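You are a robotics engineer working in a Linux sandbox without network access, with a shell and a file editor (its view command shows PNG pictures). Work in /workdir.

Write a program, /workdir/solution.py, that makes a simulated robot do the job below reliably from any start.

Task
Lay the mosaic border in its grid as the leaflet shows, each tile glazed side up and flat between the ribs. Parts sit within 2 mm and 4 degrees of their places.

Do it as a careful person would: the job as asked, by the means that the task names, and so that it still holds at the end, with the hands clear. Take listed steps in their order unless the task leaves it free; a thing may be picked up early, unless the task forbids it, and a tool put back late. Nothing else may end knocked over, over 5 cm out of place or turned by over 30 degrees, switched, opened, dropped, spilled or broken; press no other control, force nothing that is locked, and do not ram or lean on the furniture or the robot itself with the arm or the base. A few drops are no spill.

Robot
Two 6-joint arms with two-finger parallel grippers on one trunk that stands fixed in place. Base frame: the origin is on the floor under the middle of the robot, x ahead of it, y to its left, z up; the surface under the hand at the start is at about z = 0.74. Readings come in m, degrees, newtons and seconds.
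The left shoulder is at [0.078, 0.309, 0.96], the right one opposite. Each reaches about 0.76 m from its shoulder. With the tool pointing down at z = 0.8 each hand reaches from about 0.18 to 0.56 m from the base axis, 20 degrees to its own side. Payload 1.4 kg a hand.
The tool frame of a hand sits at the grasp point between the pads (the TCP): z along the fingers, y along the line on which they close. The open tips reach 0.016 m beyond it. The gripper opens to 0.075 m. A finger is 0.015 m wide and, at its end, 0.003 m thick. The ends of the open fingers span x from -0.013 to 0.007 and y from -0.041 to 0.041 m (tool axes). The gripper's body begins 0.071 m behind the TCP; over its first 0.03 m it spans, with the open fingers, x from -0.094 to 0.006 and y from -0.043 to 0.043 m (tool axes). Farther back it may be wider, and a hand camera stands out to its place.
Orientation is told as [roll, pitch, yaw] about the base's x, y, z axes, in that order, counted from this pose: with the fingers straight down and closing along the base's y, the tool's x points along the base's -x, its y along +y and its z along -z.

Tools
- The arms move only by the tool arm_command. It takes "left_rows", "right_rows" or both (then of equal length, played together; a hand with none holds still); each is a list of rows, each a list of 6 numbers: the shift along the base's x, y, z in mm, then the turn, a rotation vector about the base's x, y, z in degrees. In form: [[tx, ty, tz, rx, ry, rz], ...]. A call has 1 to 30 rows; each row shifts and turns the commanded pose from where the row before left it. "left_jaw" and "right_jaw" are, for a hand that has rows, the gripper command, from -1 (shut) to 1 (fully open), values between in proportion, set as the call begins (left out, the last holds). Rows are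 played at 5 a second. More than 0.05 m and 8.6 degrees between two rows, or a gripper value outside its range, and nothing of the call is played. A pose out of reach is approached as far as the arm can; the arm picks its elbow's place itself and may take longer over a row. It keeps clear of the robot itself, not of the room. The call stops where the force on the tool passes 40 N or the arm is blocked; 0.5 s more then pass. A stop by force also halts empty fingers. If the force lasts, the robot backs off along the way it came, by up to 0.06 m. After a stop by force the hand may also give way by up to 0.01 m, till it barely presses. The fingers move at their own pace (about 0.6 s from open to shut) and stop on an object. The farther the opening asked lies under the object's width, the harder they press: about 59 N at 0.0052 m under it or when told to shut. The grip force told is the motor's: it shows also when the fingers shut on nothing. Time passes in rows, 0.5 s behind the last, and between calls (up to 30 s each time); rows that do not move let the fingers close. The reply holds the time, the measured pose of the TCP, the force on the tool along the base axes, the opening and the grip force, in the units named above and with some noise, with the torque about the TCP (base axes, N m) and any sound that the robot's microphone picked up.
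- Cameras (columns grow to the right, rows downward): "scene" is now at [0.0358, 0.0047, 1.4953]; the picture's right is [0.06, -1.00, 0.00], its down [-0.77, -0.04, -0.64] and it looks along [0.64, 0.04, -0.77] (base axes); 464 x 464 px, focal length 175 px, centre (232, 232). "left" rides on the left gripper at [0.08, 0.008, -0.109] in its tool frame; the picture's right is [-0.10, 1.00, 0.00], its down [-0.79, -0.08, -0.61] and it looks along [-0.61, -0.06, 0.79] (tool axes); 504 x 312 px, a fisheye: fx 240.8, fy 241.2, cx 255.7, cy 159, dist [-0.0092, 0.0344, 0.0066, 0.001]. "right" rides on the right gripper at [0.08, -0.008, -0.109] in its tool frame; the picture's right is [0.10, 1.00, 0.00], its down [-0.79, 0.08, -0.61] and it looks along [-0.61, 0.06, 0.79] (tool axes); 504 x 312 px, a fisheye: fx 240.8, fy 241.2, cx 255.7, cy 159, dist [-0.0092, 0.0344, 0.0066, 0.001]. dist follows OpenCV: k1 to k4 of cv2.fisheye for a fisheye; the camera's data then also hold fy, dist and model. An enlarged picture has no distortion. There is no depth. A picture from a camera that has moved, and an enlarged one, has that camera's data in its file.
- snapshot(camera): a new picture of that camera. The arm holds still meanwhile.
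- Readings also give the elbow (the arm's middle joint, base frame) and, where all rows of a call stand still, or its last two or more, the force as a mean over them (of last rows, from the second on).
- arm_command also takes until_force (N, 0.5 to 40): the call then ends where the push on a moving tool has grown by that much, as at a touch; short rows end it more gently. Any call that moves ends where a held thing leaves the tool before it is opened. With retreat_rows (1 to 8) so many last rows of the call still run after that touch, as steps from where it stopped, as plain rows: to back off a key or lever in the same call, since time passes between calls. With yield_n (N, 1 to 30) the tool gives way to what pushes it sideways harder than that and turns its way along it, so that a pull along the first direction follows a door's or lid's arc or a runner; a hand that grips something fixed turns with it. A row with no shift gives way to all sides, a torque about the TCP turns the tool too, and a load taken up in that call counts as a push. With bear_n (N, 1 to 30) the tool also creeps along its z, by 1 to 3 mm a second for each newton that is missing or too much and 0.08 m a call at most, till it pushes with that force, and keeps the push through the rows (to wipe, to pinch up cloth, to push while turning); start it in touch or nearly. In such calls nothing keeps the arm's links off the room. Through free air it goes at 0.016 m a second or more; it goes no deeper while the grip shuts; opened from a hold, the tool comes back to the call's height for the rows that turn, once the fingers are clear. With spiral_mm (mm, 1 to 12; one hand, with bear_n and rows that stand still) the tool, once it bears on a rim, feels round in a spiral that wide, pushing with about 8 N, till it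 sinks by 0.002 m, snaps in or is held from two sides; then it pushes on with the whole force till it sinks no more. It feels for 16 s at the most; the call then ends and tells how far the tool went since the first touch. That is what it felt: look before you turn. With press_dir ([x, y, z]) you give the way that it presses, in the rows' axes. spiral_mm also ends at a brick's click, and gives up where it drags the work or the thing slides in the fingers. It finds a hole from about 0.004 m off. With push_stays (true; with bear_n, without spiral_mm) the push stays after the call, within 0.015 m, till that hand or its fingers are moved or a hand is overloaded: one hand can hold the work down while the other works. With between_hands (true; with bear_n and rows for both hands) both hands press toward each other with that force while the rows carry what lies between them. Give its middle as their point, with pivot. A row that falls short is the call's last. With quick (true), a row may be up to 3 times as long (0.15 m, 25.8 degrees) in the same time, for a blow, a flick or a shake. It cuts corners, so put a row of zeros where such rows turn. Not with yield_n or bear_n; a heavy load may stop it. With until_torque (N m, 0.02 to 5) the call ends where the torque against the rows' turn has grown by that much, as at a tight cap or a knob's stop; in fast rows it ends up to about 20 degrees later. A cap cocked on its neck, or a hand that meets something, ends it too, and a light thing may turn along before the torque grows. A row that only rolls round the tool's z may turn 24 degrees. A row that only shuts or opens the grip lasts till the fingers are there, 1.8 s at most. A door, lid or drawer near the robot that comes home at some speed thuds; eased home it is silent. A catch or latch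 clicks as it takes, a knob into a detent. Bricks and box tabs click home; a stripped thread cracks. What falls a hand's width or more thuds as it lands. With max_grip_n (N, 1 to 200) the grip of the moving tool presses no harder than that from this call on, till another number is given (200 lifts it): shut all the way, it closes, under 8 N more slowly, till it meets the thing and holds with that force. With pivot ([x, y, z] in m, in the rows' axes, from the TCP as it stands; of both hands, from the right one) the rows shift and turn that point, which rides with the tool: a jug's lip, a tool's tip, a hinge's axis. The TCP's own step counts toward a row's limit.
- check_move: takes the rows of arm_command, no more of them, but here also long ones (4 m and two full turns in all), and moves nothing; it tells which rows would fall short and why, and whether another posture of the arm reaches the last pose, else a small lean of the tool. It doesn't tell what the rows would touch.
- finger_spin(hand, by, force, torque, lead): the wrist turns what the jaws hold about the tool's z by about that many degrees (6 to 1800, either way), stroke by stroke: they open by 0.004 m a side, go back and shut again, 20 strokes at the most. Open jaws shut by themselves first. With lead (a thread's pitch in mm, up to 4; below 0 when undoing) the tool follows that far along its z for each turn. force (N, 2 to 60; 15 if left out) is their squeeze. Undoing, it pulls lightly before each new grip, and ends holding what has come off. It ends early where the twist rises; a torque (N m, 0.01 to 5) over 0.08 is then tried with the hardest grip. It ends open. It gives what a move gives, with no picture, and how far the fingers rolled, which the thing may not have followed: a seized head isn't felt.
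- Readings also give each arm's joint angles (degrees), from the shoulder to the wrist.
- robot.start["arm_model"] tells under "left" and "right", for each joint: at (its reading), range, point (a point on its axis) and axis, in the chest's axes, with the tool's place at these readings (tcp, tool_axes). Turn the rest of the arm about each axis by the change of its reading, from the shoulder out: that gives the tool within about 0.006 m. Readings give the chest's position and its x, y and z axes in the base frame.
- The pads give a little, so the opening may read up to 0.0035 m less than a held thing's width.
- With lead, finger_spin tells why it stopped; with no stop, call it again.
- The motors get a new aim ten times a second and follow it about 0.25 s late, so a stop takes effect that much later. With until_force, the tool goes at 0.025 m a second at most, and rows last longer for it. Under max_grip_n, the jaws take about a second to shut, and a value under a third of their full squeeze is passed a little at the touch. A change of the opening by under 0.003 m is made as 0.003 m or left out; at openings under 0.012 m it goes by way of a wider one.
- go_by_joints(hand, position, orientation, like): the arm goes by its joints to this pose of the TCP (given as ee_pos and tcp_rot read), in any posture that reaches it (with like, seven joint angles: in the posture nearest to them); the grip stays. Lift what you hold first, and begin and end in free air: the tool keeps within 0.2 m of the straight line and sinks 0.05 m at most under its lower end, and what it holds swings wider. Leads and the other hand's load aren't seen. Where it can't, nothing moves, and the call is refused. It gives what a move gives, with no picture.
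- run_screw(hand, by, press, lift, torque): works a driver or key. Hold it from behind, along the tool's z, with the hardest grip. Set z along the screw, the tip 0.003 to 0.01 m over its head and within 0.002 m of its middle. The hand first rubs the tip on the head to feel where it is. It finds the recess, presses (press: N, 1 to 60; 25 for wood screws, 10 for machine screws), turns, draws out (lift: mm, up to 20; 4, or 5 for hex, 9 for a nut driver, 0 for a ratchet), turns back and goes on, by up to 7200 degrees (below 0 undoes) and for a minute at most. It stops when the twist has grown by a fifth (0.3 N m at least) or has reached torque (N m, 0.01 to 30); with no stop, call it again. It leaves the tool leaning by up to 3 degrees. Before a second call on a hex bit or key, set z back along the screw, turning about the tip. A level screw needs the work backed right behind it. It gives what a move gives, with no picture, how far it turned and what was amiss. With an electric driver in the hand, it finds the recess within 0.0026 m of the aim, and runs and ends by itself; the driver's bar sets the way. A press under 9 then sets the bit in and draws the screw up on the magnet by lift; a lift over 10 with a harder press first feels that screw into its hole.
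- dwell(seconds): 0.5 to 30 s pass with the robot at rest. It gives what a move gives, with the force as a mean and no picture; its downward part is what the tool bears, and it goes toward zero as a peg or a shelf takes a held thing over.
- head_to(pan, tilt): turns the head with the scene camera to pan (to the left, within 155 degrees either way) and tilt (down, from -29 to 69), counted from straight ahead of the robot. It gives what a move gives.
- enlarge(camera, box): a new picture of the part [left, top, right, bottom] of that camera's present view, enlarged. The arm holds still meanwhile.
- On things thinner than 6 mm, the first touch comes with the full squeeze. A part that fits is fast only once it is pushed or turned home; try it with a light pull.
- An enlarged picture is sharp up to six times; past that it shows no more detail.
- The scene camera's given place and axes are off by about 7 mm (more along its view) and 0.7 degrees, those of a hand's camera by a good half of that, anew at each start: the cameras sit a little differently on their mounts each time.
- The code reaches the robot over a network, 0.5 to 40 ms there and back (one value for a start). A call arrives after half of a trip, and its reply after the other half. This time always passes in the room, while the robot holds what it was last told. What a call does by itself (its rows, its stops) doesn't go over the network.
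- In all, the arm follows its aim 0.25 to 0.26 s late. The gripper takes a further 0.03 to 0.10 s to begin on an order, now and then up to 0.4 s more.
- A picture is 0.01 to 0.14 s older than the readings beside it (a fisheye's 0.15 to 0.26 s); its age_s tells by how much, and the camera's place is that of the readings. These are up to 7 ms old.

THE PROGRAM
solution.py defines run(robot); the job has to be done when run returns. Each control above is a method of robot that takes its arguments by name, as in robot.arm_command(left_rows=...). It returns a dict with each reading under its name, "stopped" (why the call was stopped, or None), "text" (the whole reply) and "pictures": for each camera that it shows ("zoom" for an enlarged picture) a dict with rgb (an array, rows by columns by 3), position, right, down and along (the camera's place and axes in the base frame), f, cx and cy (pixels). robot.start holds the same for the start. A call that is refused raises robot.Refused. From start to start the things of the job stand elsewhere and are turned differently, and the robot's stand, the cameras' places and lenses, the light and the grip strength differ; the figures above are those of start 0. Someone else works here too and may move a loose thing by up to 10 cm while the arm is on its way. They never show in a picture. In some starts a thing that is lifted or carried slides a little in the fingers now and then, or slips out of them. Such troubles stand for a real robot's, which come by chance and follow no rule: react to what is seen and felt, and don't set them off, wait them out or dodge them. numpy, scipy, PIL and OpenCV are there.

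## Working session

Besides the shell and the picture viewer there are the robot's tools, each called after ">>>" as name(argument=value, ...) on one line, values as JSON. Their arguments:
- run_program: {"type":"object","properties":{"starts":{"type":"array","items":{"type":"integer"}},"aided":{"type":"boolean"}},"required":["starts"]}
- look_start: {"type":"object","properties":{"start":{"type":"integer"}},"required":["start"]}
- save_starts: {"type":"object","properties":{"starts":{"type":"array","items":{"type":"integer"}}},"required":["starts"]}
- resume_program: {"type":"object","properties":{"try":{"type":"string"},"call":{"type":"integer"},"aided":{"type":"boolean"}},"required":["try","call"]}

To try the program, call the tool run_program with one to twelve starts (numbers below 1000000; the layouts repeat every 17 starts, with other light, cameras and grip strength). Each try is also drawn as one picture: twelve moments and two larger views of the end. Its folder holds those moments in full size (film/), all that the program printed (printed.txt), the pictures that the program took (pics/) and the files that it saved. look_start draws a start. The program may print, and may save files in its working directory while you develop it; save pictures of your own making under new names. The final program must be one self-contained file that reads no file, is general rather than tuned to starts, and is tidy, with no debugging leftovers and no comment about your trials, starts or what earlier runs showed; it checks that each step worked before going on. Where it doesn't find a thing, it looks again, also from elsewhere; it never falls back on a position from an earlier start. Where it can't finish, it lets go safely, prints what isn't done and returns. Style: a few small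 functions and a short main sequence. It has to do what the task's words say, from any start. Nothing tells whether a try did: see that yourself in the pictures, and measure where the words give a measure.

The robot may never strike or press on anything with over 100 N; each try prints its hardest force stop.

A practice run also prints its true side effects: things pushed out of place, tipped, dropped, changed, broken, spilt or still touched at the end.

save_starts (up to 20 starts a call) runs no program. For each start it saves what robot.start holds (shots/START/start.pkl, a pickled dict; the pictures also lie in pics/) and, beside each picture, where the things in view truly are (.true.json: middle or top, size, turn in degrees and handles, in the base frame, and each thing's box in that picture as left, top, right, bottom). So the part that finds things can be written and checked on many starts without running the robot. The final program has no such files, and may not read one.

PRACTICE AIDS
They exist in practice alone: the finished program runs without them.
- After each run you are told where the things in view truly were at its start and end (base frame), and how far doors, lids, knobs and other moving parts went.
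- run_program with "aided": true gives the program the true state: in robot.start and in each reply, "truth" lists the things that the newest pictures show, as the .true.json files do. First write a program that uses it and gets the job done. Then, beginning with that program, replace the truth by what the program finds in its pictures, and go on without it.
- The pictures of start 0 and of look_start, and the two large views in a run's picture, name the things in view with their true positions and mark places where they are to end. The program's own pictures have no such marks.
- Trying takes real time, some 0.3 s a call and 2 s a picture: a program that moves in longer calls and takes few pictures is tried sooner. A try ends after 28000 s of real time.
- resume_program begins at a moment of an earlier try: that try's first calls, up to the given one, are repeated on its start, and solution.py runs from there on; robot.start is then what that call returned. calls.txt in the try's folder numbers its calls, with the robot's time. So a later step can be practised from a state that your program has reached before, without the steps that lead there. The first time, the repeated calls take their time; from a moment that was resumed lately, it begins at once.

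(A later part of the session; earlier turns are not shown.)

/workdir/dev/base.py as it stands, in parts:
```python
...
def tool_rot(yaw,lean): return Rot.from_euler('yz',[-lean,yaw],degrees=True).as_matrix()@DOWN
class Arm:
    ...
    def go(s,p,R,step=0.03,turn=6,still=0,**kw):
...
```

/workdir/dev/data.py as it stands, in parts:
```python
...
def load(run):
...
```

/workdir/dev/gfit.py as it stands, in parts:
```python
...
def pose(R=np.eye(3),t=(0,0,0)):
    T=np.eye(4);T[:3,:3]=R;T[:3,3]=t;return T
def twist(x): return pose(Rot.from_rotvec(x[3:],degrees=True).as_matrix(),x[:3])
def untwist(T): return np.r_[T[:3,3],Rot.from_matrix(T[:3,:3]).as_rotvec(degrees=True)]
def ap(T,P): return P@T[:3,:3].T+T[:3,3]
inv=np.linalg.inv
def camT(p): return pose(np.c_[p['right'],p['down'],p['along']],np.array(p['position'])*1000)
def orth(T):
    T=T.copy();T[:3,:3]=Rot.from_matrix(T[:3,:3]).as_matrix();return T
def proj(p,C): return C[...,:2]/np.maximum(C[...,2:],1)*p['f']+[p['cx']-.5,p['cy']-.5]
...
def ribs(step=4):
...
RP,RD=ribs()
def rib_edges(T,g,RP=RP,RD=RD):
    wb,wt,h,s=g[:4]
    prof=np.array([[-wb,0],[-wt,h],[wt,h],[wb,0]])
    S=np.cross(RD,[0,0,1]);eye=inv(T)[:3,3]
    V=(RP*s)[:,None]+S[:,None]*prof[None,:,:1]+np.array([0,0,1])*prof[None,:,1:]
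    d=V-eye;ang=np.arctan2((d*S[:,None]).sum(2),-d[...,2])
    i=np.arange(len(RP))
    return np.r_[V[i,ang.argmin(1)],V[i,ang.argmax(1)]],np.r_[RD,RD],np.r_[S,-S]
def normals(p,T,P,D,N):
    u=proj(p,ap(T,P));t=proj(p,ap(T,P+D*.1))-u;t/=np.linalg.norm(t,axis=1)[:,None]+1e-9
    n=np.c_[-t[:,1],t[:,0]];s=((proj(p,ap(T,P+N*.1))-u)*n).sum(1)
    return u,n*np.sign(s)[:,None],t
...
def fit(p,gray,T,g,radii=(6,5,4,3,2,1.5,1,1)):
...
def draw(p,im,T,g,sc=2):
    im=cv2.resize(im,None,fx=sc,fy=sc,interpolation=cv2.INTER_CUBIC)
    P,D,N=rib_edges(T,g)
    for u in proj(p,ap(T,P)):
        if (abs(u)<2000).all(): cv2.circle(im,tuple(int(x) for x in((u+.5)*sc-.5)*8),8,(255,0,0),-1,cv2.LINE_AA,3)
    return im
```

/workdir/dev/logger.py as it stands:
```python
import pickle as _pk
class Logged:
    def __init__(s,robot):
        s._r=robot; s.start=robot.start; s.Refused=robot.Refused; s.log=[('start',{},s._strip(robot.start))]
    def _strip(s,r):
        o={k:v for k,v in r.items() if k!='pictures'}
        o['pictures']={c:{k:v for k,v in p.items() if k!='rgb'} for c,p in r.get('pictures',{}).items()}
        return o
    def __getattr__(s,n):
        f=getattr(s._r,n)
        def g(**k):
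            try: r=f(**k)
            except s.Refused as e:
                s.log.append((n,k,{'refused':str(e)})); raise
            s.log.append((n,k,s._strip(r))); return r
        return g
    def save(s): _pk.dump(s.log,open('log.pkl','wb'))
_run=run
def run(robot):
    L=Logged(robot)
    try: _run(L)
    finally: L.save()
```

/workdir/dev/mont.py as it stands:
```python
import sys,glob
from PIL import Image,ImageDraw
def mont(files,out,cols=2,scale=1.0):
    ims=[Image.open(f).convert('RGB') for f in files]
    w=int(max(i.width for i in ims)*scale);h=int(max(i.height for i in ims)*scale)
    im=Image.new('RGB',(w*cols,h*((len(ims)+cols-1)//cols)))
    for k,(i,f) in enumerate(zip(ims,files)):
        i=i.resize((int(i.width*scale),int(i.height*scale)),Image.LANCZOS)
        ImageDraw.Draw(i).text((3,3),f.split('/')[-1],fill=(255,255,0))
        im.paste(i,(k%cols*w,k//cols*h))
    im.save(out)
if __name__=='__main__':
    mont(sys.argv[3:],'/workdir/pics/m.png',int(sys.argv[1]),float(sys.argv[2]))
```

View /workdir/pics/m.png

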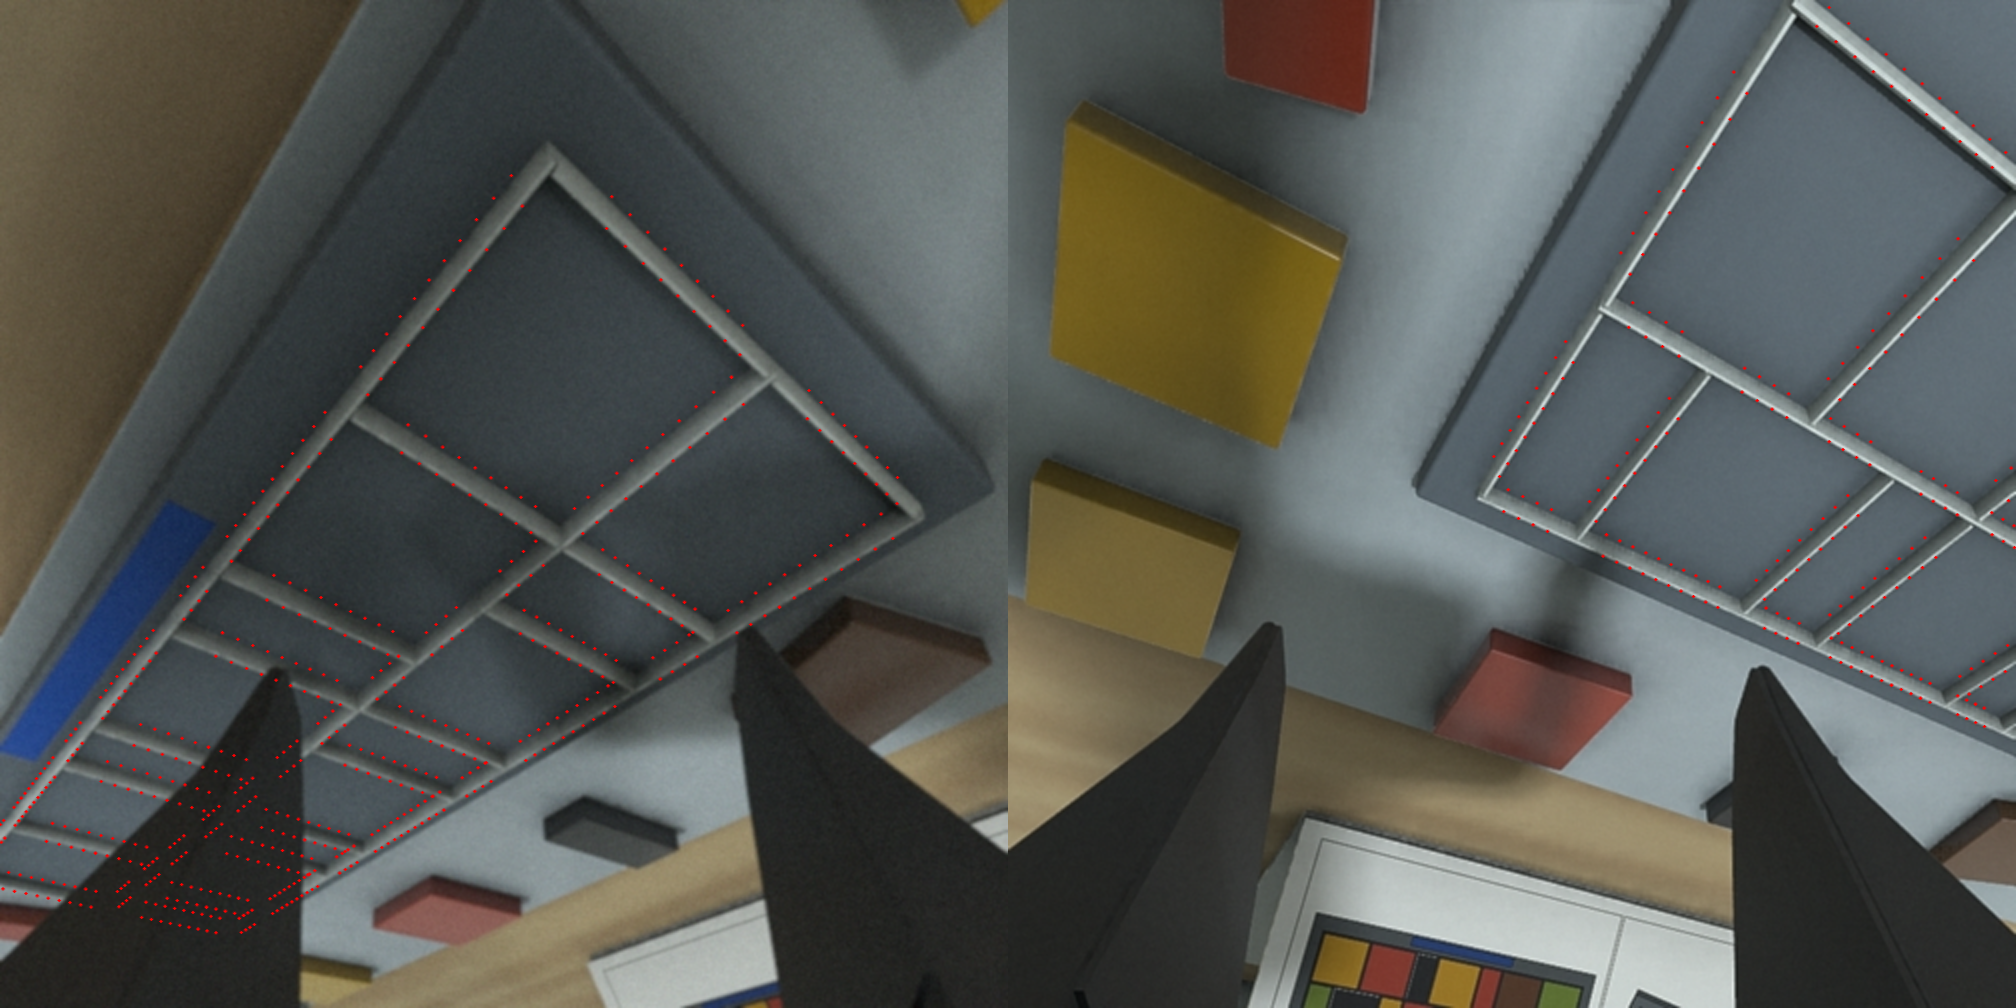

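```bash
cd /workdir; cat > dev/t3.py <<'E'
import sys;sys.path.insert(0,'/workdir/dev')
from gfit import *;from data import *
from scipy.optimize import least_squares
np.set_printoptions(precision=2,suppress=True,linewidth=200)
res=pickle.load(open('dev/gridfits.pkl','rb'));g=[1.2,.5,4,1]
rng=np.random.default_rng(0)
for run,gy in(('006_start0',-20),('006_start6',30)):
    G=pose(t=(463,gy,759))
    for side in('left','right'):
        Z=[z for z in res[run] if z['side']==side]
        E0=np.median([untwist(inv(orth(camT(z['pic'])))@G@inv(z['T'])) for z in Z[9:]],0)
        for z in Z:
            p=z['pic'];im=rgb(p);gray=cv2.GaussianBlur(im.astype(np.float32).min(2),(0,0),.7)
            C=orth(camT(p));best=(None,0)
            for k in range(30):
                x=E0+(rng.normal(size=6)*[3,3,3,1,1,1] if k else 0)
                r=fit(p,gray,inv(C@twist(x))@G if k!=1 else z['T'],g,(4,3,2,1.5,1,1))
                if r[1]>best[1]: best=r
                if best[1]:
                    u=proj(p,ap(best[0],rib_edges(best[0],g)[0]));vis=((u>3)&(u<500)).all(1).sum()
                    if best[1]>.62*vis and best[1]>100: break
            z['T']=best[0];z['m']=best[2];z['q']=best[1]/vis
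        print(run,side,np.array([z['q'] for z in Z]))
Z=[z for r in res.values() for z in r if z['q']>.6]
def cost(g):
    out=[]
    for z in Z[::2]:
        idx,q,n,_=z['m'];T=z['T'];p=z['pic']
        P=rib_edges(T,list(g[:3])+[1])[0][idx]
        r=((proj(p,ap(T,P))-q)*n).sum(1)
        J=np.stack([((proj(p,ap(T@twist(np.eye(6)[k]*.01),P))-q)*n).sum(1)-r for k in range(6)],1)
        r=r-g[3]
        out.append(r-J@np.linalg.lstsq(J,r,rcond=None)[0])
    return np.concatenate(out)
s=least_squares(cost,[1.2,.5,4,0],diff_step=1e-3,loss='soft_l1',f_scale=.2);print(s.x,s.fun.std(),cost([1.2,.5,4,0]).std())
pickle.dump(res,open('dev/gridfits2.pkl','wb'))
E
time python3 dev/t3.py
```

```text
006_start0 left [0.83 0.52 0.6  0.72 0.65 0.35 0.72 0.45 0.62 0.61 0.52 0.53 0.58 0.6  0.58 0.59 0.53 0.54 0.57 0.52 0.62 0.51 0.65 0.65 0.65 0.7  0.7  0.69 0.69 0.69 0.68]
006_start0 right [0.76 0.61 0.62 0.53 0.56 0.44 0.63 0.7  0.61 0.62 0.55 0.63 0.61 0.71 0.57 0.66 0.46 0.49 0.56 0.63 0.53 0.52 0.46 0.44 0.44 0.46 0.43 0.4  0.42 0.45 0.42]
006_start6 left [0.73 0.37 0.5  0.61 0.61 0.37 0.58 0.54 0.24 0.52 0.64 0.58 0.49 0.58 0.6  0.49 0.61 0.62 0.61 0.62 0.54 0.54 0.57 0.55 0.58 0.58 0.58 0.57 0.58 0.55 0.57]
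006_start6 right [0.73 0.62 0.57 0.54 0.58 0.53 0.55 0.55 0.39 0.69 0.54 0.46 0.59 0.59 0.69 0.52 0.64 0.63 0.59 0.53 0.63 0.49 0.51 0.5  0.48 0.48 0.5  0.49 0.52 0.51 0.5 ]
[ 1.09  0.53  4.27 -0.11] 0.3167790922784058 0.3369084254407548
real	0m48.549s
user	0m48.625s
sys	0m0.064s
```

```bash
cd /workdir; cat > dev/t2.py <<'E'
import sys;sys.path.insert(0,'/workdir/dev')
from gfit import *;from data import *
res=pickle.load(open('dev/gridfits2.pkl','rb'));g=[1.2,.5,4,1]
o=[draw(z['pic'],rgb(z['pic']),z['T'],g) for z in [res['006_start0'][i] for i in(13,56)]]
Image.fromarray(np.hstack(o)).save('pics/m.png')
E
python3 dev/t2.py
```

```text
(no output)
```

View /workdir/pics/m.png

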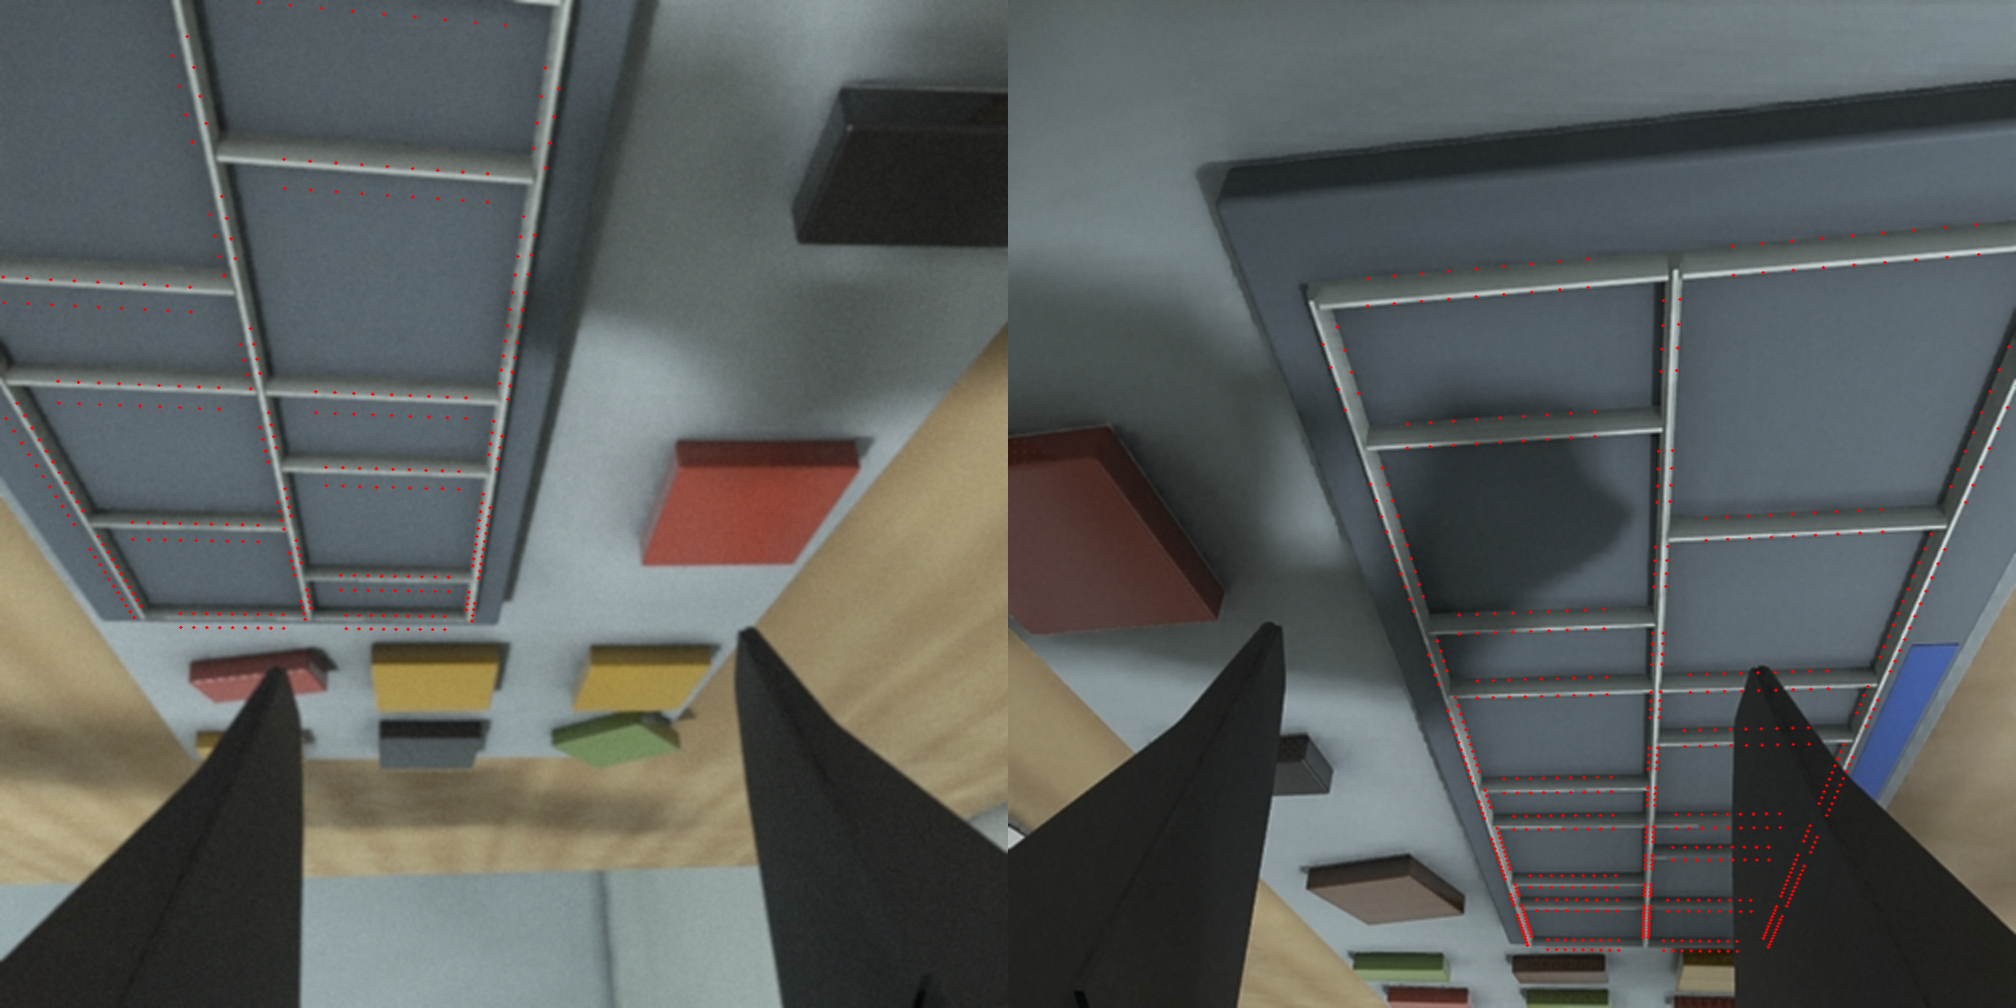

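```bash
cd /workdir; cat >> dev/gfit.py <<'E'

def grads(gray,u,n,t,s):
    pts=u[:,None,None,None]+n[:,None,None,None]*(s[:,None]+[-1,1])[None,:,:,None,None]+t[:,None,None,None]*np.array([-1.5,0,1.5])[:,None]
    v=map_coordinates(gray,[pts[...,1],pts[...,0]],order=1,cval=np.nan).mean(3)
    return np.nan_to_num(v[...,1]-v[...,0])
def peak(g,s):
    k=np.clip((g*np.exp(-.3*(s/s[-1])**2)).argmax(1),1,len(s)-2);i=np.arange(len(g))
    a,b,c=g[i,k-1],g[i,k],g[i,k+1]
    return s[k]+(s[1]-s[0])*np.clip(.5*(a-c)/np.minimum(a-2*b+c,-1e-6),-1,1),b
def fit2(p,gray,T,g,radii=(6,5,4,3,2,1.5,1,0,0)):
    for r in radii:
        P,D,N=rib_edges(T,g);u,n,t=normals(p,T,P,D,N);z=ap(T,P)[:,2]
        ok=(z>30)&(u>3).all(1)&(u<500).all(1);m=len(P)//2;ok=np.tile(ok[:m]&ok[m:],2)
        if ok.sum()<30: return T,0,None
        P,u,n,t=P[ok],u[ok],n[ok],t[ok];m=len(P)//2
        R=max(2,int(r*p['f']/np.median(z[ok])));s=np.arange(-R,R+.1,.5)
        G=grads(gray,u,n,t,s)
        if r:
            off,st=peak(np.sqrt(np.maximum(G[:m],0)*np.maximum(G[m:,::-1],0)),s);off=np.r_[off,-off];st=np.r_[st,st]
        else: off,st=peak(G,s)
        q=u+n*off[:,None];w0=np.clip(st/.08-.5,0,1)
        for it in range(4):
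            res=((proj(p,ap(T,P))-q)*n).sum(1)
            J=np.stack([((proj(p,ap(T@twist(np.eye(6)[k]*.01),P))-q)*n).sum(1)-res for k in range(6)],1)*100
            w=w0/(1+(res/(R/(1+it*.5)))**2)**2
            T=T@twist(-np.linalg.solve(J.T@(J*w[:,None])+np.eye(6)*.3,J.T@(w*res)))
    good=(w0>.5)&(abs(res)<1.5)
    idx=np.nonzero(ok)[0][good]
    return T,good.sum(),(idx,q[good],n[good],res[good])
def gr(im): return np.log(cv2.GaussianBlur(im.astype(np.float32).mean(2),(0,0),.7)+10)
E
cat > dev/t3.py <<'E'
import sys;sys.path.insert(0,'/workdir/dev')
from gfit import *;from data import *
from scipy.optimize import least_squares
np.set_printoptions(precision=2,suppress=True,linewidth=200)
res=pickle.load(open('dev/gridfits2.pkl','rb'));g=[1.1,.4,3.5,1]
rng=np.random.default_rng(0)
for rep in range(2):
  for run,gy in(('006_start0',-20),('006_start6',30)):
    G=pose(t=(463,gy,759))
    for side in('left','right'):
        Z=[z for z in res[run] if z['side']==side]
        E0=np.median([untwist(inv(orth(camT(z['pic'])))@G@inv(z['T'])) for z in Z[9:]],0)
        for z in Z:
            p=z['pic'];gray=gr(rgb(p))
            C=orth(camT(p));best=(None,0)
            for k in range(10):
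                x=E0+(rng.normal(size=6)*[3,3,3,1,1,1] if k else 0)
                r=fit2(p,gray,inv(C@twist(x))@G if k!=0 else z['T'],g)
                if r[1]>best[1]: best=r
                if best[1]:
                    u=proj(p,ap(best[0],rib_edges(best[0],g)[0]));vis=((u>3)&(u<500)).all(1).sum()
                    if best[1]>.7*vis and best[1]>100: break
            z['T']=best[0];z['m']=best[2];z['q']=best[1]/vis
        print(run,side,np.array([z['q'] for z in Z]))
  Z=[z for r in res.values() for z in r if z['q']>.6]
  def cost(g):
    out=[]
    for z in Z[::2]:
        idx,q,n,_=z['m'];T=z['T'];p=z['pic']
        P=np.where(np.r_[RD,RD][:,1:2]==1,rib_edges(T,list(g[:3])+[1])[0],rib_edges(T,[g[0],g[1],g[4],1])[0])[idx]
        r=((proj(p,ap(T,P))-q)*n).sum(1)
        J=np.stack([((proj(p,ap(T@twist(np.eye(6)[k]*.01),P))-q)*n).sum(1)-r for k in range(6)],1)
        r=r-g[3]
        out.append(r-J@np.linalg.lstsq(J,r,rcond=None)[0])
    return np.concatenate(out)
  s=least_squares(cost,[1.2,.5,4,0.1,4],diff_step=1e-3,loss='soft_l1',f_scale=.2);print(s.x,s.fun.std())
  g=list(s.x[:3])+[1]
pickle.dump(res,open('dev/gridfits3.pkl','wb'))
E
time python3 dev/t3.py
```

```text
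006_start0 left [1.   0.81 0.86 0.84 0.86 0.81 0.9  0.9  0.84 0.82 0.76 0.67 0.71 0.86 0.76 0.8  0.8  0.8  0.86 0.87 0.8  0.74 0.9  0.91 0.89 0.92 0.88 0.89 0.91 0.89 0.91]
006_start0 right [0.97 0.77 0.84 0.71 0.86 0.69 0.83 0.94 0.8  0.83 0.74 0.78 0.77 0.93 0.87 0.85 0.78 0.79 0.73 0.92 0.79 0.79 0.77 0.75 0.76 0.77 0.78 0.77 0.78 0.79 0.76]
006_start6 left [1.   0.69 0.66 0.82 0.88 0.76 0.72 0.78 0.91 0.85 0.87 0.81 0.65 0.77 0.85 0.76 0.88 0.85 0.88 0.79 0.67 0.7  0.78 0.79 0.76 0.8  0.79 0.8  0.81 0.77 0.8 ]
006_start6 right [1.   0.74 0.81 0.78 0.75 0.82 0.78 0.79 0.56 0.94 0.77 0.82 0.71 0.84 0.9  0.88 0.88 0.72 0.77 0.76 0.84 0.81 0.8  0.79 0.83 0.79 0.8  0.76 0.77 0.77 0.8 ]
[ 1.24  0.87  2.74 -0.06  2.57] 0.49920937938181864
006_start0 left [1.   0.86 0.89 0.88 0.89 0.9  0.93 0.97 0.85 0.85 0.77 0.69 0.71 0.88 0.8  0.8  0.85 0.82 0.86 0.95 0.84 0.76 0.92 0.91 0.91 0.91 0.92 0.91 0.93 0.91 0.92]
006_start0 right [0.99 0.79 0.88 0.84 0.84 0.78 0.84 0.94 0.87 0.88 0.79 0.75 0.84 0.95 0.88 0.86 0.89 0.89 0.77 0.96 0.85 0.87 0.77 0.77 0.78 0.78 0.77 0.76 0.79 0.8  0.78]
006_start6 left [1.   0.84 0.69 0.89 0.91 0.88 0.71 0.81 0.91 0.9  0.89 0.82 0.66 0.81 0.87 0.79 0.88 0.86 0.89 0.79 0.67 0.77 0.85 0.86 0.83 0.86 0.84 0.86 0.86 0.86 0.83]
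006_start6 right [1.   0.81 0.85 0.74 0.8  0.87 0.84 0.87 0.55 0.98 0.83 0.9  0.7  0.89 0.91 0.88 0.88 0.76 0.84 0.85 0.88 0.89 0.86 0.87 0.89 0.87 0.86 0.85 0.85 0.88 0.88]
[ 1.26  0.95  2.6  -0.11  2.55] 0.5065020823161146
real	0m19.232s
user	0m20.791s
sys	0m0.136s
```

```bash
cd /workdir; cat > dev/t4.py <<'E'
import sys;sys.path.insert(0,'/workdir/dev')
from gfit import *;from data import *
np.set_printoptions(precision=2,suppress=True,linewidth=200)
res=pickle.load(open('dev/gridfits3.pkl','rb'));g=[1.24,.87,2.74,1]
Z=[z for r in res.values() for z in r if z['q']>.6]
s=np.arange(-6,6.01,.05);acc=np.zeros((2,30,len(s)));cnt=np.zeros((2,30))
import collections;per=collections.defaultdict(list)
for z in Z:
    p=z['pic'];T=z['T'];gray=np.log(rgb(p).astype(np.float32).mean(2)+10);eye=inv(T)[:3,3]
    idx,q,n,r=z['m'];m=len(RP);both=np.intersect1d(idx[idx<m],idx[idx>=m]-m)
    for i,rr in zip(idx,r):
        k=i%m;key=('L',RP[k,0]) if RD[k,1] else ('C',RP[k,0]>0,RP[k,1])
        per[key].append((rr*(1 if i<m else -1)*ap(T,RP[k])[2]/p['f'],rr*ap(T,RP[k])[2]/p['f']))
    for i in both:
        if ap(T,RP[i])[2]>130: continue
        S=np.cross(RD[i],[0,0,1]);d=RP[i]-eye;a=np.arctan2(d@S,-d[2])
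        if a<0:S=-S;a=-a
        e=S*np.cos(a)+np.array([0,0,1])*np.sin(a)
        u=proj(p,ap(T,RP[i]+s[:,None]*e));v=map_coordinates(gray,[u[:,1],u[:,0]],order=1,mode='nearest')
        b=int(np.degrees(a)/3);j=int(RD[i,1]);acc[j,b]+=v-v[:10].mean();cnt[j,b]+=1
for k in sorted(per,key=str): print(k,len(per[k]),np.median(per[k],0))
acc/=np.maximum(cnt,1)[...,None]
for j in range(2):
  for b in range(30):
    if cnt[j,b]>10:
        d=np.gradient(acc[j,b]);print(j,b*3+1.5,int(cnt[j,b]),round(s[d[:125].argmax()],2),round(s[d.argmin()],2))
im=np.clip((np.vstack(acc)+.3)/1.2*255,0,255).astype(np.uint8)
Image.fromarray(im).resize((len(s)*4,60*12),Image.NEAREST).save('pics/m.png')
E
python3 dev/t4.py
```

```text
('C', np.False_, np.float64(-104.0)) 1008 [ 0.06 -0.11]
('C', np.False_, np.float64(-156.0)) 555 [-0.15 -0.22]
('C', np.False_, np.float64(-26.0)) 1487 [ 0.02 -0.09]
('C', np.False_, np.float64(-52.0)) 1505 [ 0.01 -0.06]
('C', np.False_, np.float64(104.0)) 765 [ 0.01 -0.  ]
('C', np.False_, np.float64(156.0)) 528 [-0.06 -0.  ]
('C', np.False_, np.float64(26.0)) 1394 [-0.01  0.01]
('C', np.False_, np.float64(52.0)) 1094 [-0.01  0.04]
('C', np.True_, np.float64(-130.0)) 1005 [ 0.04 -0.13]
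('C', np.True_, np.float64(-156.0)) 776 [-0.06 -0.09]
('C', np.True_, np.float64(-52.0)) 1793 [ 0.07 -0.1 ]
('C', np.True_, np.float64(-78.0)) 1609 [ 0.04 -0.09]
('C', np.True_, np.float64(0.0)) 1851 [-0.02 -0.07]
('C', np.True_, np.float64(104.0)) 1076 [ 0.01 -0.03]
('C', np.True_, np.float64(156.0)) 618 [ 0.03 -0.02]
('C', np.True_, np.float64(26.0)) 1798 [-0.04 -0.04]
('C', np.True_, np.float64(78.0)) 1248 [-0.01 -0.03]
('L', np.float64(-52.0)) 4669 [-0.01  0.02]
('L', np.float64(0.0)) 6822 [-0.05 -0.  ]
('L', np.float64(52.0)) 9634 [ 0.03 -0.04]
0 1.5 54 -1.15 1.15
0 4.5 47 -1.15 1.2
0 7.5 93 -1.2 1.3
0 10.5 48 -1.15 1.4
0 13.5 88 -1.15 1.5
0 16.5 68 -1.2 1.65
0 19.5 104 -1.2 1.8
0 22.5 80 -1.3 1.85
0 25.5 84 -1.3 2.0
0 28.5 52 -1.25 2.3
0 31.5 135 -1.3 1.9
0 34.5 27 -1.0 2.0
1 1.5 16 -1.2 1.15
1 4.5 46 -1.2 1.2
1 13.5 14 -1.15 1.55
1 16.5 49 -1.2 1.65
1 19.5 113 -1.2 1.8
1 22.5 22 -1.25 1.9
1 25.5 43 -1.3 2.05
1 28.5 14 -1.4 2.1
1 31.5 15 -1.55 2.15
1 34.5 13 -1.65 2.25
1 40.5 47 -1.8 2.45
1 43.5 30 -1.85 2.45
```

View /workdir/pics/m.png

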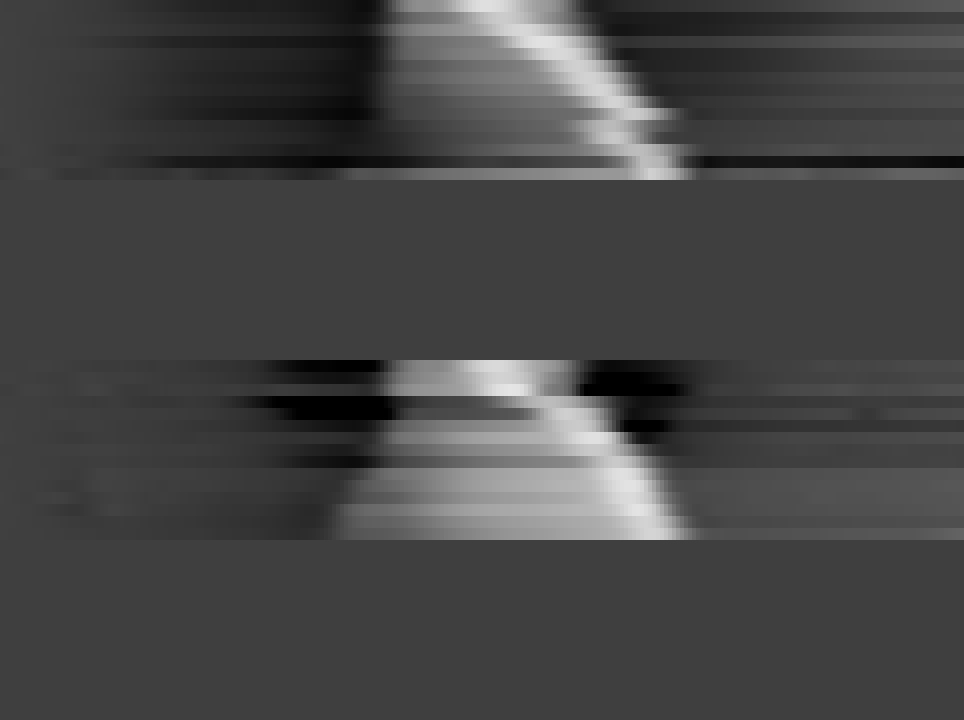

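```bash
cd /workdir; cat > dev/e4.py <<'E'
def zoom(robot,side,u,v,half):
    return robot.enlarge(camera=side,box=[u-half,v-half,u+half,v+half])
def run(robot):
    np.set_printoptions(precision=1,suppress=True,linewidth=200)
    A={s:Arm(robot,s) for s in('left','right')}
    a=A['left']
    for p,yaw,lean in(([0.465,0.13,0.80],-90,35),([0.465,0.085,0.795],-90,35),([0.46,0.11,0.795],0,35),([0.42,0.11,0.79],0,35)):
        a.go(np.array(p)+[0,0,0.03],tool_rot(yaw,lean));a.go(p,tool_rot(yaw,lean),still=3)
        zoom(robot,'left',255,110,110)
        for u,v in((255,45),(255,120),(175,80),(335,80)):
            zoom(robot,'left',u,v,40)
E
cat dev/base.py dev/e4.py dev/logger.py > solution.py
```

```text
(no output)
```

>>> run_program(starts=[0], aided=true)

```text
start 0: the program ran to its end; ended at 16 s after 28 calls; force stops 0; side effects: none; picture: runs/007_start0/film.png
truly, at the start (base frame, m): mosaic grid middle [0.46, -0.02, 0.756], turned -90.0 degrees; square mosaic tile middle [0.505, -0.242, 0.754], turned -89.0 degrees; narrow mosaic tile middle [0.421, 0.284, 0.754], turned -92.0 degrees; square mosaic tile middle [0.598, -0.317, 0.754], turned -50.0 degrees; narrow mosaic tile middle [0.505, 0.202, 0.754], turned -86.0 degrees; square mosaic tile middle [0.587, -0.12, 0.754], turned -87.0 degrees; narrow mosaic tile middle [0.421, -0.324, 0.754], turned -87.0 degrees; square mosaic tile middle [0.505, -0.324, 0.754], turned -91.0 degrees; narrow mosaic tile middle [0.589, 0.202, 0.754], turned -90.0 degrees; square mosaic tile middle [0.505, 0.284, 0.754], turned -89.0 degrees; square mosaic tile middle [0.569, 0.089, 0.754], turned 17.0 degrees; narrow mosaic tile middle [0.437, -0.24, 0.754], turned -75.0 degrees;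 square mosaic tile middle [0.421, 0.202, 0.754], turned -92.0 degrees; narrow mosaic tile middle [0.587, -0.02, 0.754], turned -87.0 degrees; square mosaic tile middle [0.589, 0.284, 0.754], turned -93.0 degrees; square mosaic tile middle [0.589, -0.242, 0.754], turned -89.0 degrees
truly, at the end (base frame, m): mosaic grid middle [0.46, -0.02, 0.756], turned -90.0 degrees; square mosaic tile middle [0.505, -0.242, 0.754], turned -89.0 degrees; narrow mosaic tile middle [0.421, 0.284, 0.754], turned -92.0 degrees; square mosaic tile middle [0.598, -0.317, 0.754], turned -50.0 degrees; narrow mosaic tile middle [0.505, 0.202, 0.754], turned -86.0 degrees; square mosaic tile middle [0.587, -0.12, 0.754], turned -87.0 degrees; narrow mosaic tile middle [0.421, -0.324, 0.754], turned -87.0 degrees; square mosaic tile middle [0.505, -0.324, 0.754], turned -91.0 degrees; narrow mosaic tile middle [0.589, 0.202, 0.754], turned -90.0 degrees; square mosaic tile middle [0.505, 0.284, 0.754], turned -89.0 degrees; square mosaic tile middle [0.569, 0.089, 0.754], turned 17.0 degrees; narrow mosaic tile middle [0.437, -0.24, 0.754], turned -75.0 degrees; square mosaic tile middle [0.421, 0.202, 0.754], turned -92.0 degrees; narrow mosaic tile middle [0.587, -0.02, 0.754], turned -87.0 degrees; square mosaic tile middle [0.589, 0.284, 0.754], turned -93.0 degrees; square mosaic tile middle [0.589, -0.242, 0.754], turned -89.0 degrees
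left t 3.8 cmd [465. 130. 830.] err [-1.5 -0.3  0.9] [ 0.4 -0.1  0.4] q [ 15.6  36.3   0.   92.6  40.3  57.  -70.8] F [-1.7  0.7 -0.2] None [] 2.13
left t 5.3 cmd [465. 130. 800.] err [-0.5  0.1  0.9] [0.3 0.  0.2] q [ 15.4  39.6   0.   94.6  35.2  56.7 -71.2] F [-0.9  0.   1.5] None [] 0.69
left t 6.4 cmd [465.  85. 825.] err [-0.9 -1.3 -2. ] [-0.3 -0.1 -0.3] q [ 21.1  39.4   0.   89.7  36.7  57.3 -65.2] F [-0.2 -0.3 -0.8] None [] 0.47
left t 8.0 cmd [465.  85. 795.] err [-1.  -2.7  1.9] [-0.4 -0.2 -0.4] q [ 21.3  42.    0.   91.8  31.8  57.3 -64.9] F [-0.4 -0.3  0.9] None [] 0.75
left t 11.7 cmd [460. 110. 825.] err [ 0.  -1.1 -0.1] [-0.3  0.  -0.4] q [ 29.1  28.    0.  110.4  10.  105.8  24.3] F [ 0.1 -0.2 -0.3] None [] 2.41
left t 13.2 cmd [460. 110. 795.] err [-1.2 -1.  -0.1] [-0.2  0.3 -0.3] q [ 29.2  32.    0.  112.3   4.4 105.8  24.4] F [0.  0.1 0.6] None [] 1.1
left t 14.4 cmd [420. 110. 820.] err [ 0.4 -1.8 -0.8] [-0.3  0.1 -0.4] q [ 32.3  22.9   0.  119.9   6.5 107.4  27.2] F [ 1.5  0.3 -0.7] None [] 0.58
left t 15.9 cmd [420. 110. 790.] err [-0.9 -1.   0.5] [-0.2  0.3 -0.3] q [ 32.3  27.1   0.  121.9   0.5 107.4  27.2] F [-1.1 -0.7  0.9] None [] 0.88
```

```bash
cd /workdir; python3 dev/mont.py 5 0.8 runs/007_start0/pics/*zoom.png
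```

```text
(no output)
```

View /workdir/pics/m.png

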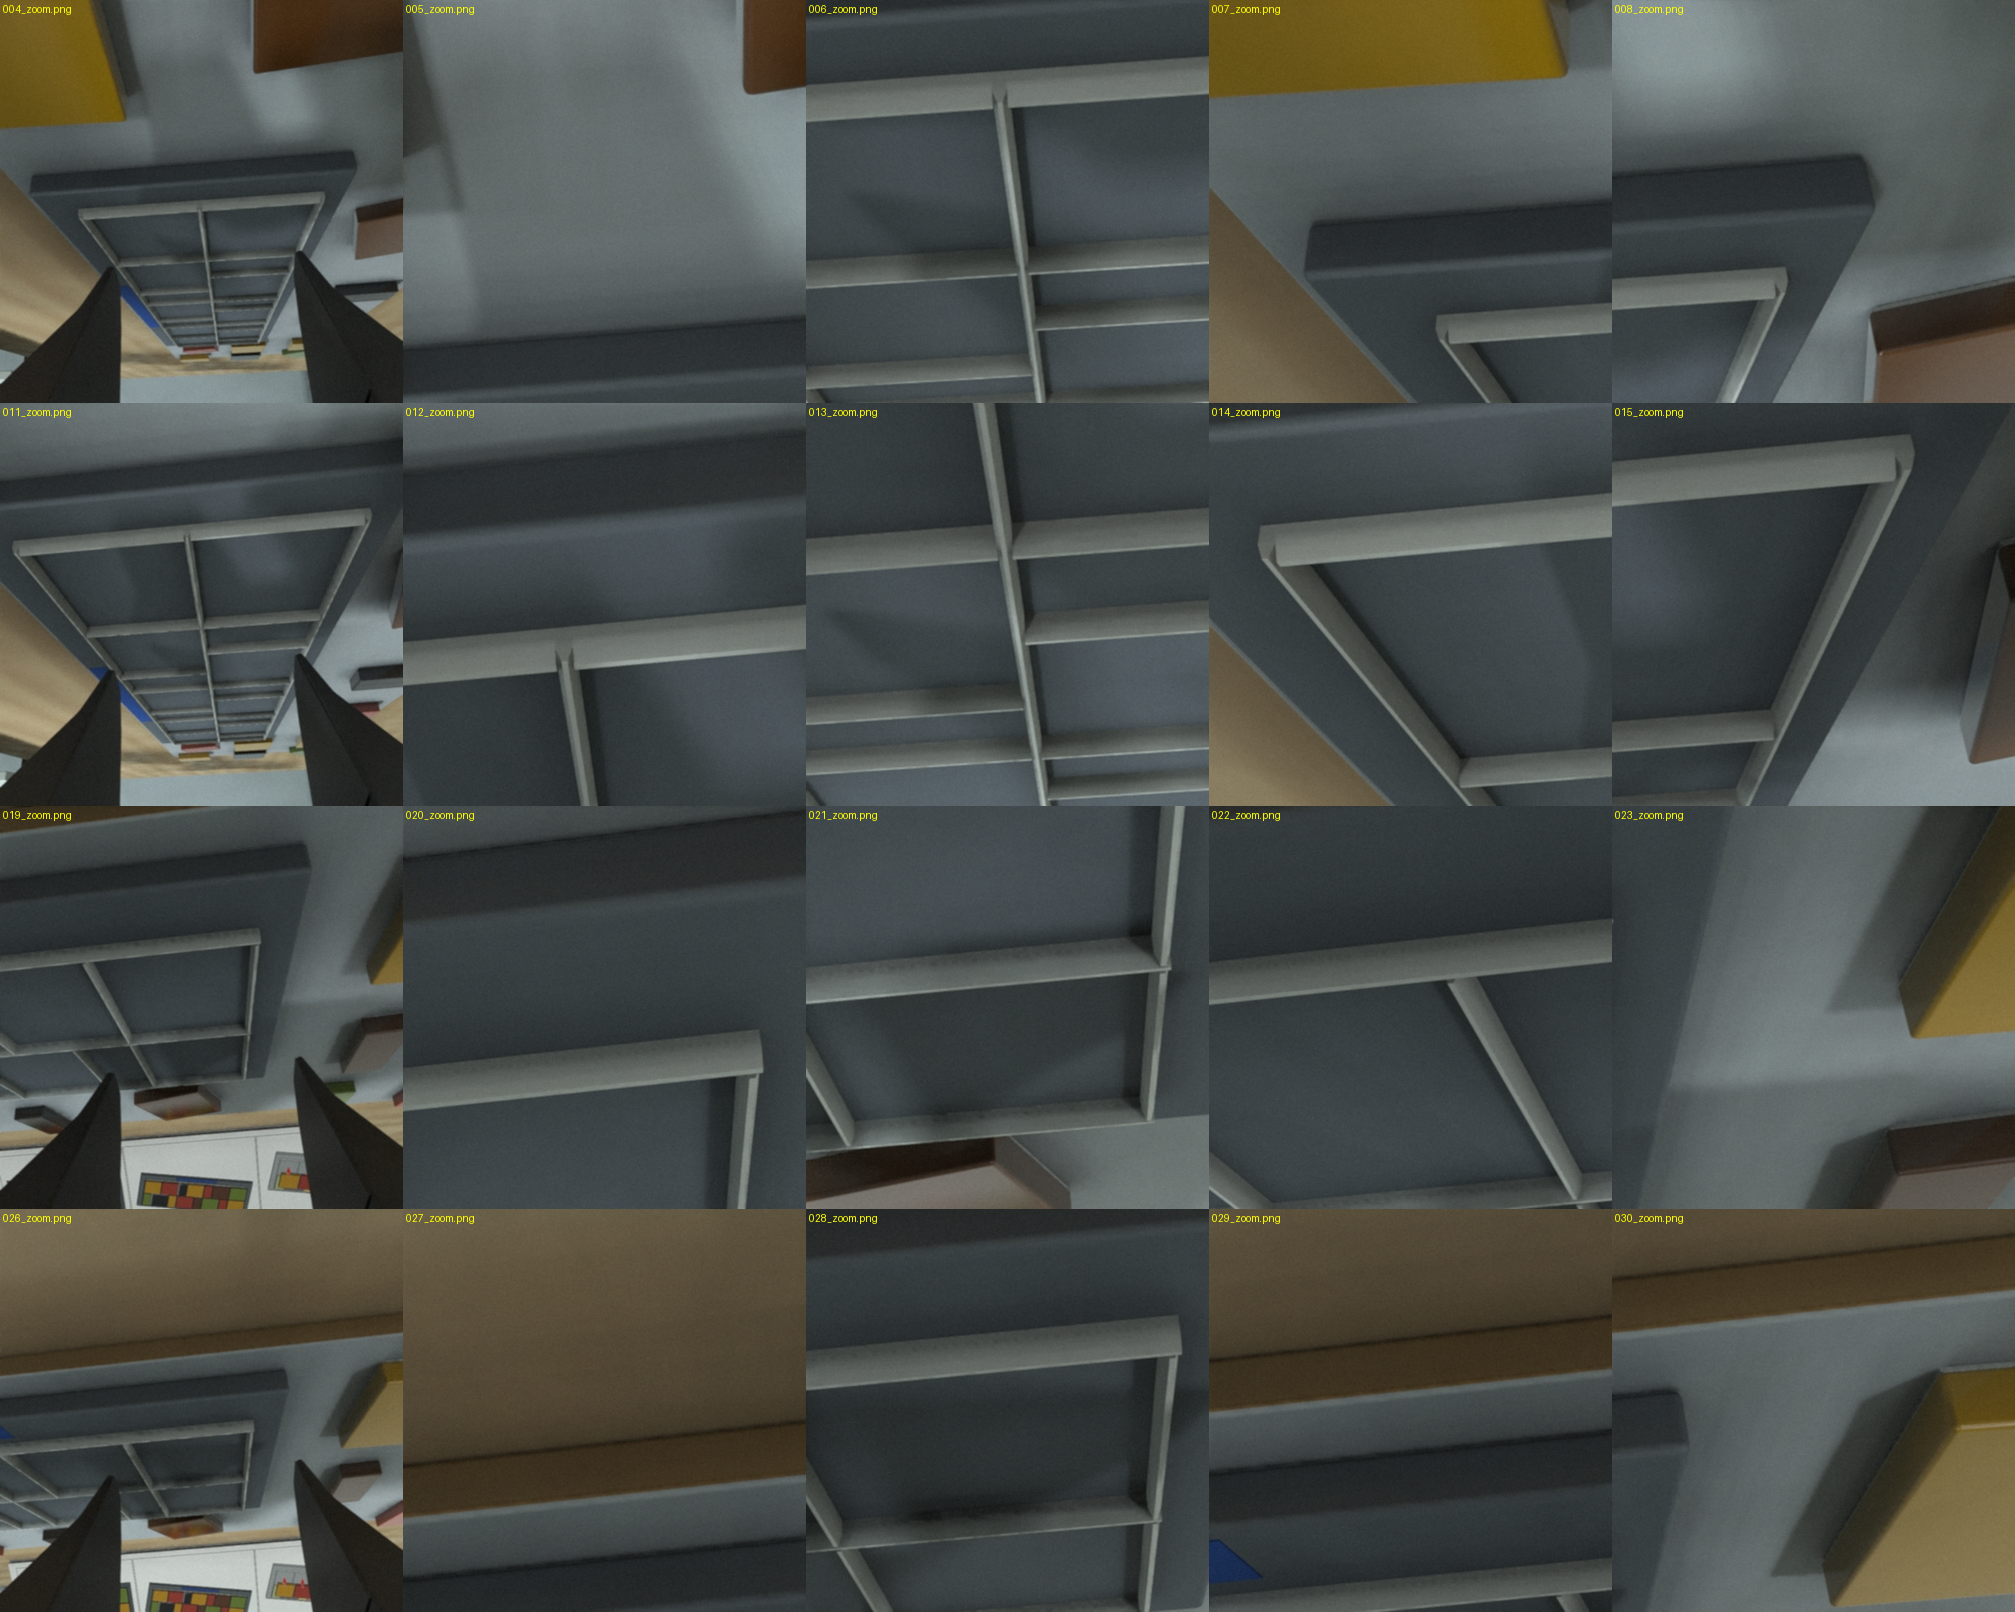

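```bash
cd /workdir; cat > dev/t5.py <<'E'
import sys;sys.path.insert(0,'/workdir/dev')
from gfit import *;from data import *
from scipy.optimize import least_squares
np.set_printoptions(precision=2,suppress=True,linewidth=200)
log,Z=load('007_start0');g=[1.2,.4,4,1]
G=pose(t=(463,-20,759));rng=np.random.default_rng(0)
Ts=[]
for z in Z[::5]:
    p=z['pic'];gray=gr(rgb(p));C=orth(camT(p));best=(None,0)
    for k in range(20):
        r=fit2(p,gray,inv(C@twist(np.array([1,-1,0,1,.7,0])+rng.normal(size=6)*[3,3,3,1,1,1]))@G,g)
        if r[1]>best[1]:best=r
    Ts.append(best[0]);print(best[1],untwist(inv(C)@G@inv(best[0])))
RP1,RD1=ribs(1)
def edges(T,g):
    wb,wt,h,hs=g[:4]
    prof=np.array([[-wb,0],[-wb,hs],[-wt,h],[wt,h],[wb,hs],[wb,0]])
    S=np.cross(RD1,[0,0,1]);eye=inv(T)[:3,3]
    V=RP1[:,None]+S[:,None]*prof[None,:,:1]+np.array([0,0,1])*prof[None,:,1:]
    d=V-eye;ang=np.arctan2((d*S[:,None]).sum(2),-d[...,2]);i=np.arange(len(RP1))
    return np.r_[V[i,ang.argmin(1)],V[i,ang.argmax(1)]],np.r_[RD1,RD1],np.r_[S,-S]
g=np.array([1.2,.4,4,2])
for rep in range(3):
    M=[]
    for j,z in enumerate(Z):
        T=Ts[j//5];p=z['pic'];gray=cv2.GaussianBlur(rgb(p).astype(np.float32).mean(2),(0,0),.8)
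        P,D,N=edges(T,g);u,n,t=normals(p,T,P,D,N);zz=ap(T,P)[:,2]
        ok=np.nonzero((zz>30)&(zz<150)&(u>8).all(1)&(u<495).all(1))[0]
        if len(ok)<10: continue
        R=int(.8*p['f']/100)+1;s=np.arange(-R,R+.1,.5)
        off,st=peak(grads(gray,u[ok],n[ok],t[ok],s),s);k=st>6
        M.append((j,ok[k],(u[ok]+n[ok]*off[:,None])[k],n[ok][k]))
    def cost(x):
        o=[]
        E=[(Ts[k]@twist(x[4+6*k:10+6*k]-1)) for k in range(4)];PP=[ap(T,edges(T,x[:4])[0]) for T in E]
        for j,idx,q,n in M:
            C=PP[j//5][idx];p=Z[j]['pic'];o.append(((proj(p,C)-q)*n).sum(1)*C[:,2]/p['f'])
        return np.concatenate(o)
    s=least_squares(cost,np.r_[g,np.ones(24)],diff_step=1e-3,loss='cauchy',f_scale=.07)
    g=s.x[:4];Ts=[Ts[k]@twist(s.x[4+6*k:10+6*k]-1) for k in range(4)];print(g,np.median(abs(s.fun)),len(s.fun))
pickle.dump(Ts,open('dev/Ts7.pkl','wb'))
out=[]
for j in(0,3,4,10,15,18):
    T=Ts[j//5];p=Z[j]['pic'];im=cv2.resize(np.clip(rgb(p)*1.6,0,255).astype(np.uint8),None,fx=1.3,fy=1.3,interpolation=cv2.INTER_CUBIC)
    for zc,col in((0,(255,0,0)),(-6,(0,255,0)),(-10,(0,0,255))):
        c=np.array([[-68,-166,zc],[-68,166,zc],[62,166,zc],[62,-166,zc],[-68,-166,zc]],float)
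        P=np.concatenate([np.linspace(c[i],c[i+1],100) for i in range(4)]+[edges(T,g)[0][::4]]*(zc==0))
        for u in proj(p,ap(T,P)):
            if (abs(u)<2000).all(): cv2.circle(im,tuple(int(x) for x in((u+.5)*1.3-.5)*8),8,col,-1,cv2.LINE_AA,3)
    out.append(im)
Image.fromarray(np.vstack([np.hstack(out[:3]),np.hstack(out[3:])])).save('pics/m.png')
E
python3 dev/t5.py
```

```text
516 [-2.34 -0.92 -6.86  1.22  0.29 -1.42]
496 [-2.02 -1.38 -6.73  1.41  0.35 -1.34]
168 [ 4.14 -0.53 -0.36  1.59  0.57  0.53]
211 [ 4.77 -0.14 -0.58  1.69  0.26  0.56]
[1.08 0.38 4.61 2.52] 0.029709247297243353 1895
[1.07 0.37 4.62 2.52] 0.03291760513867581 1897
[1.07 0.39 4.6  2.55] 0.033109906379633666 1904
```

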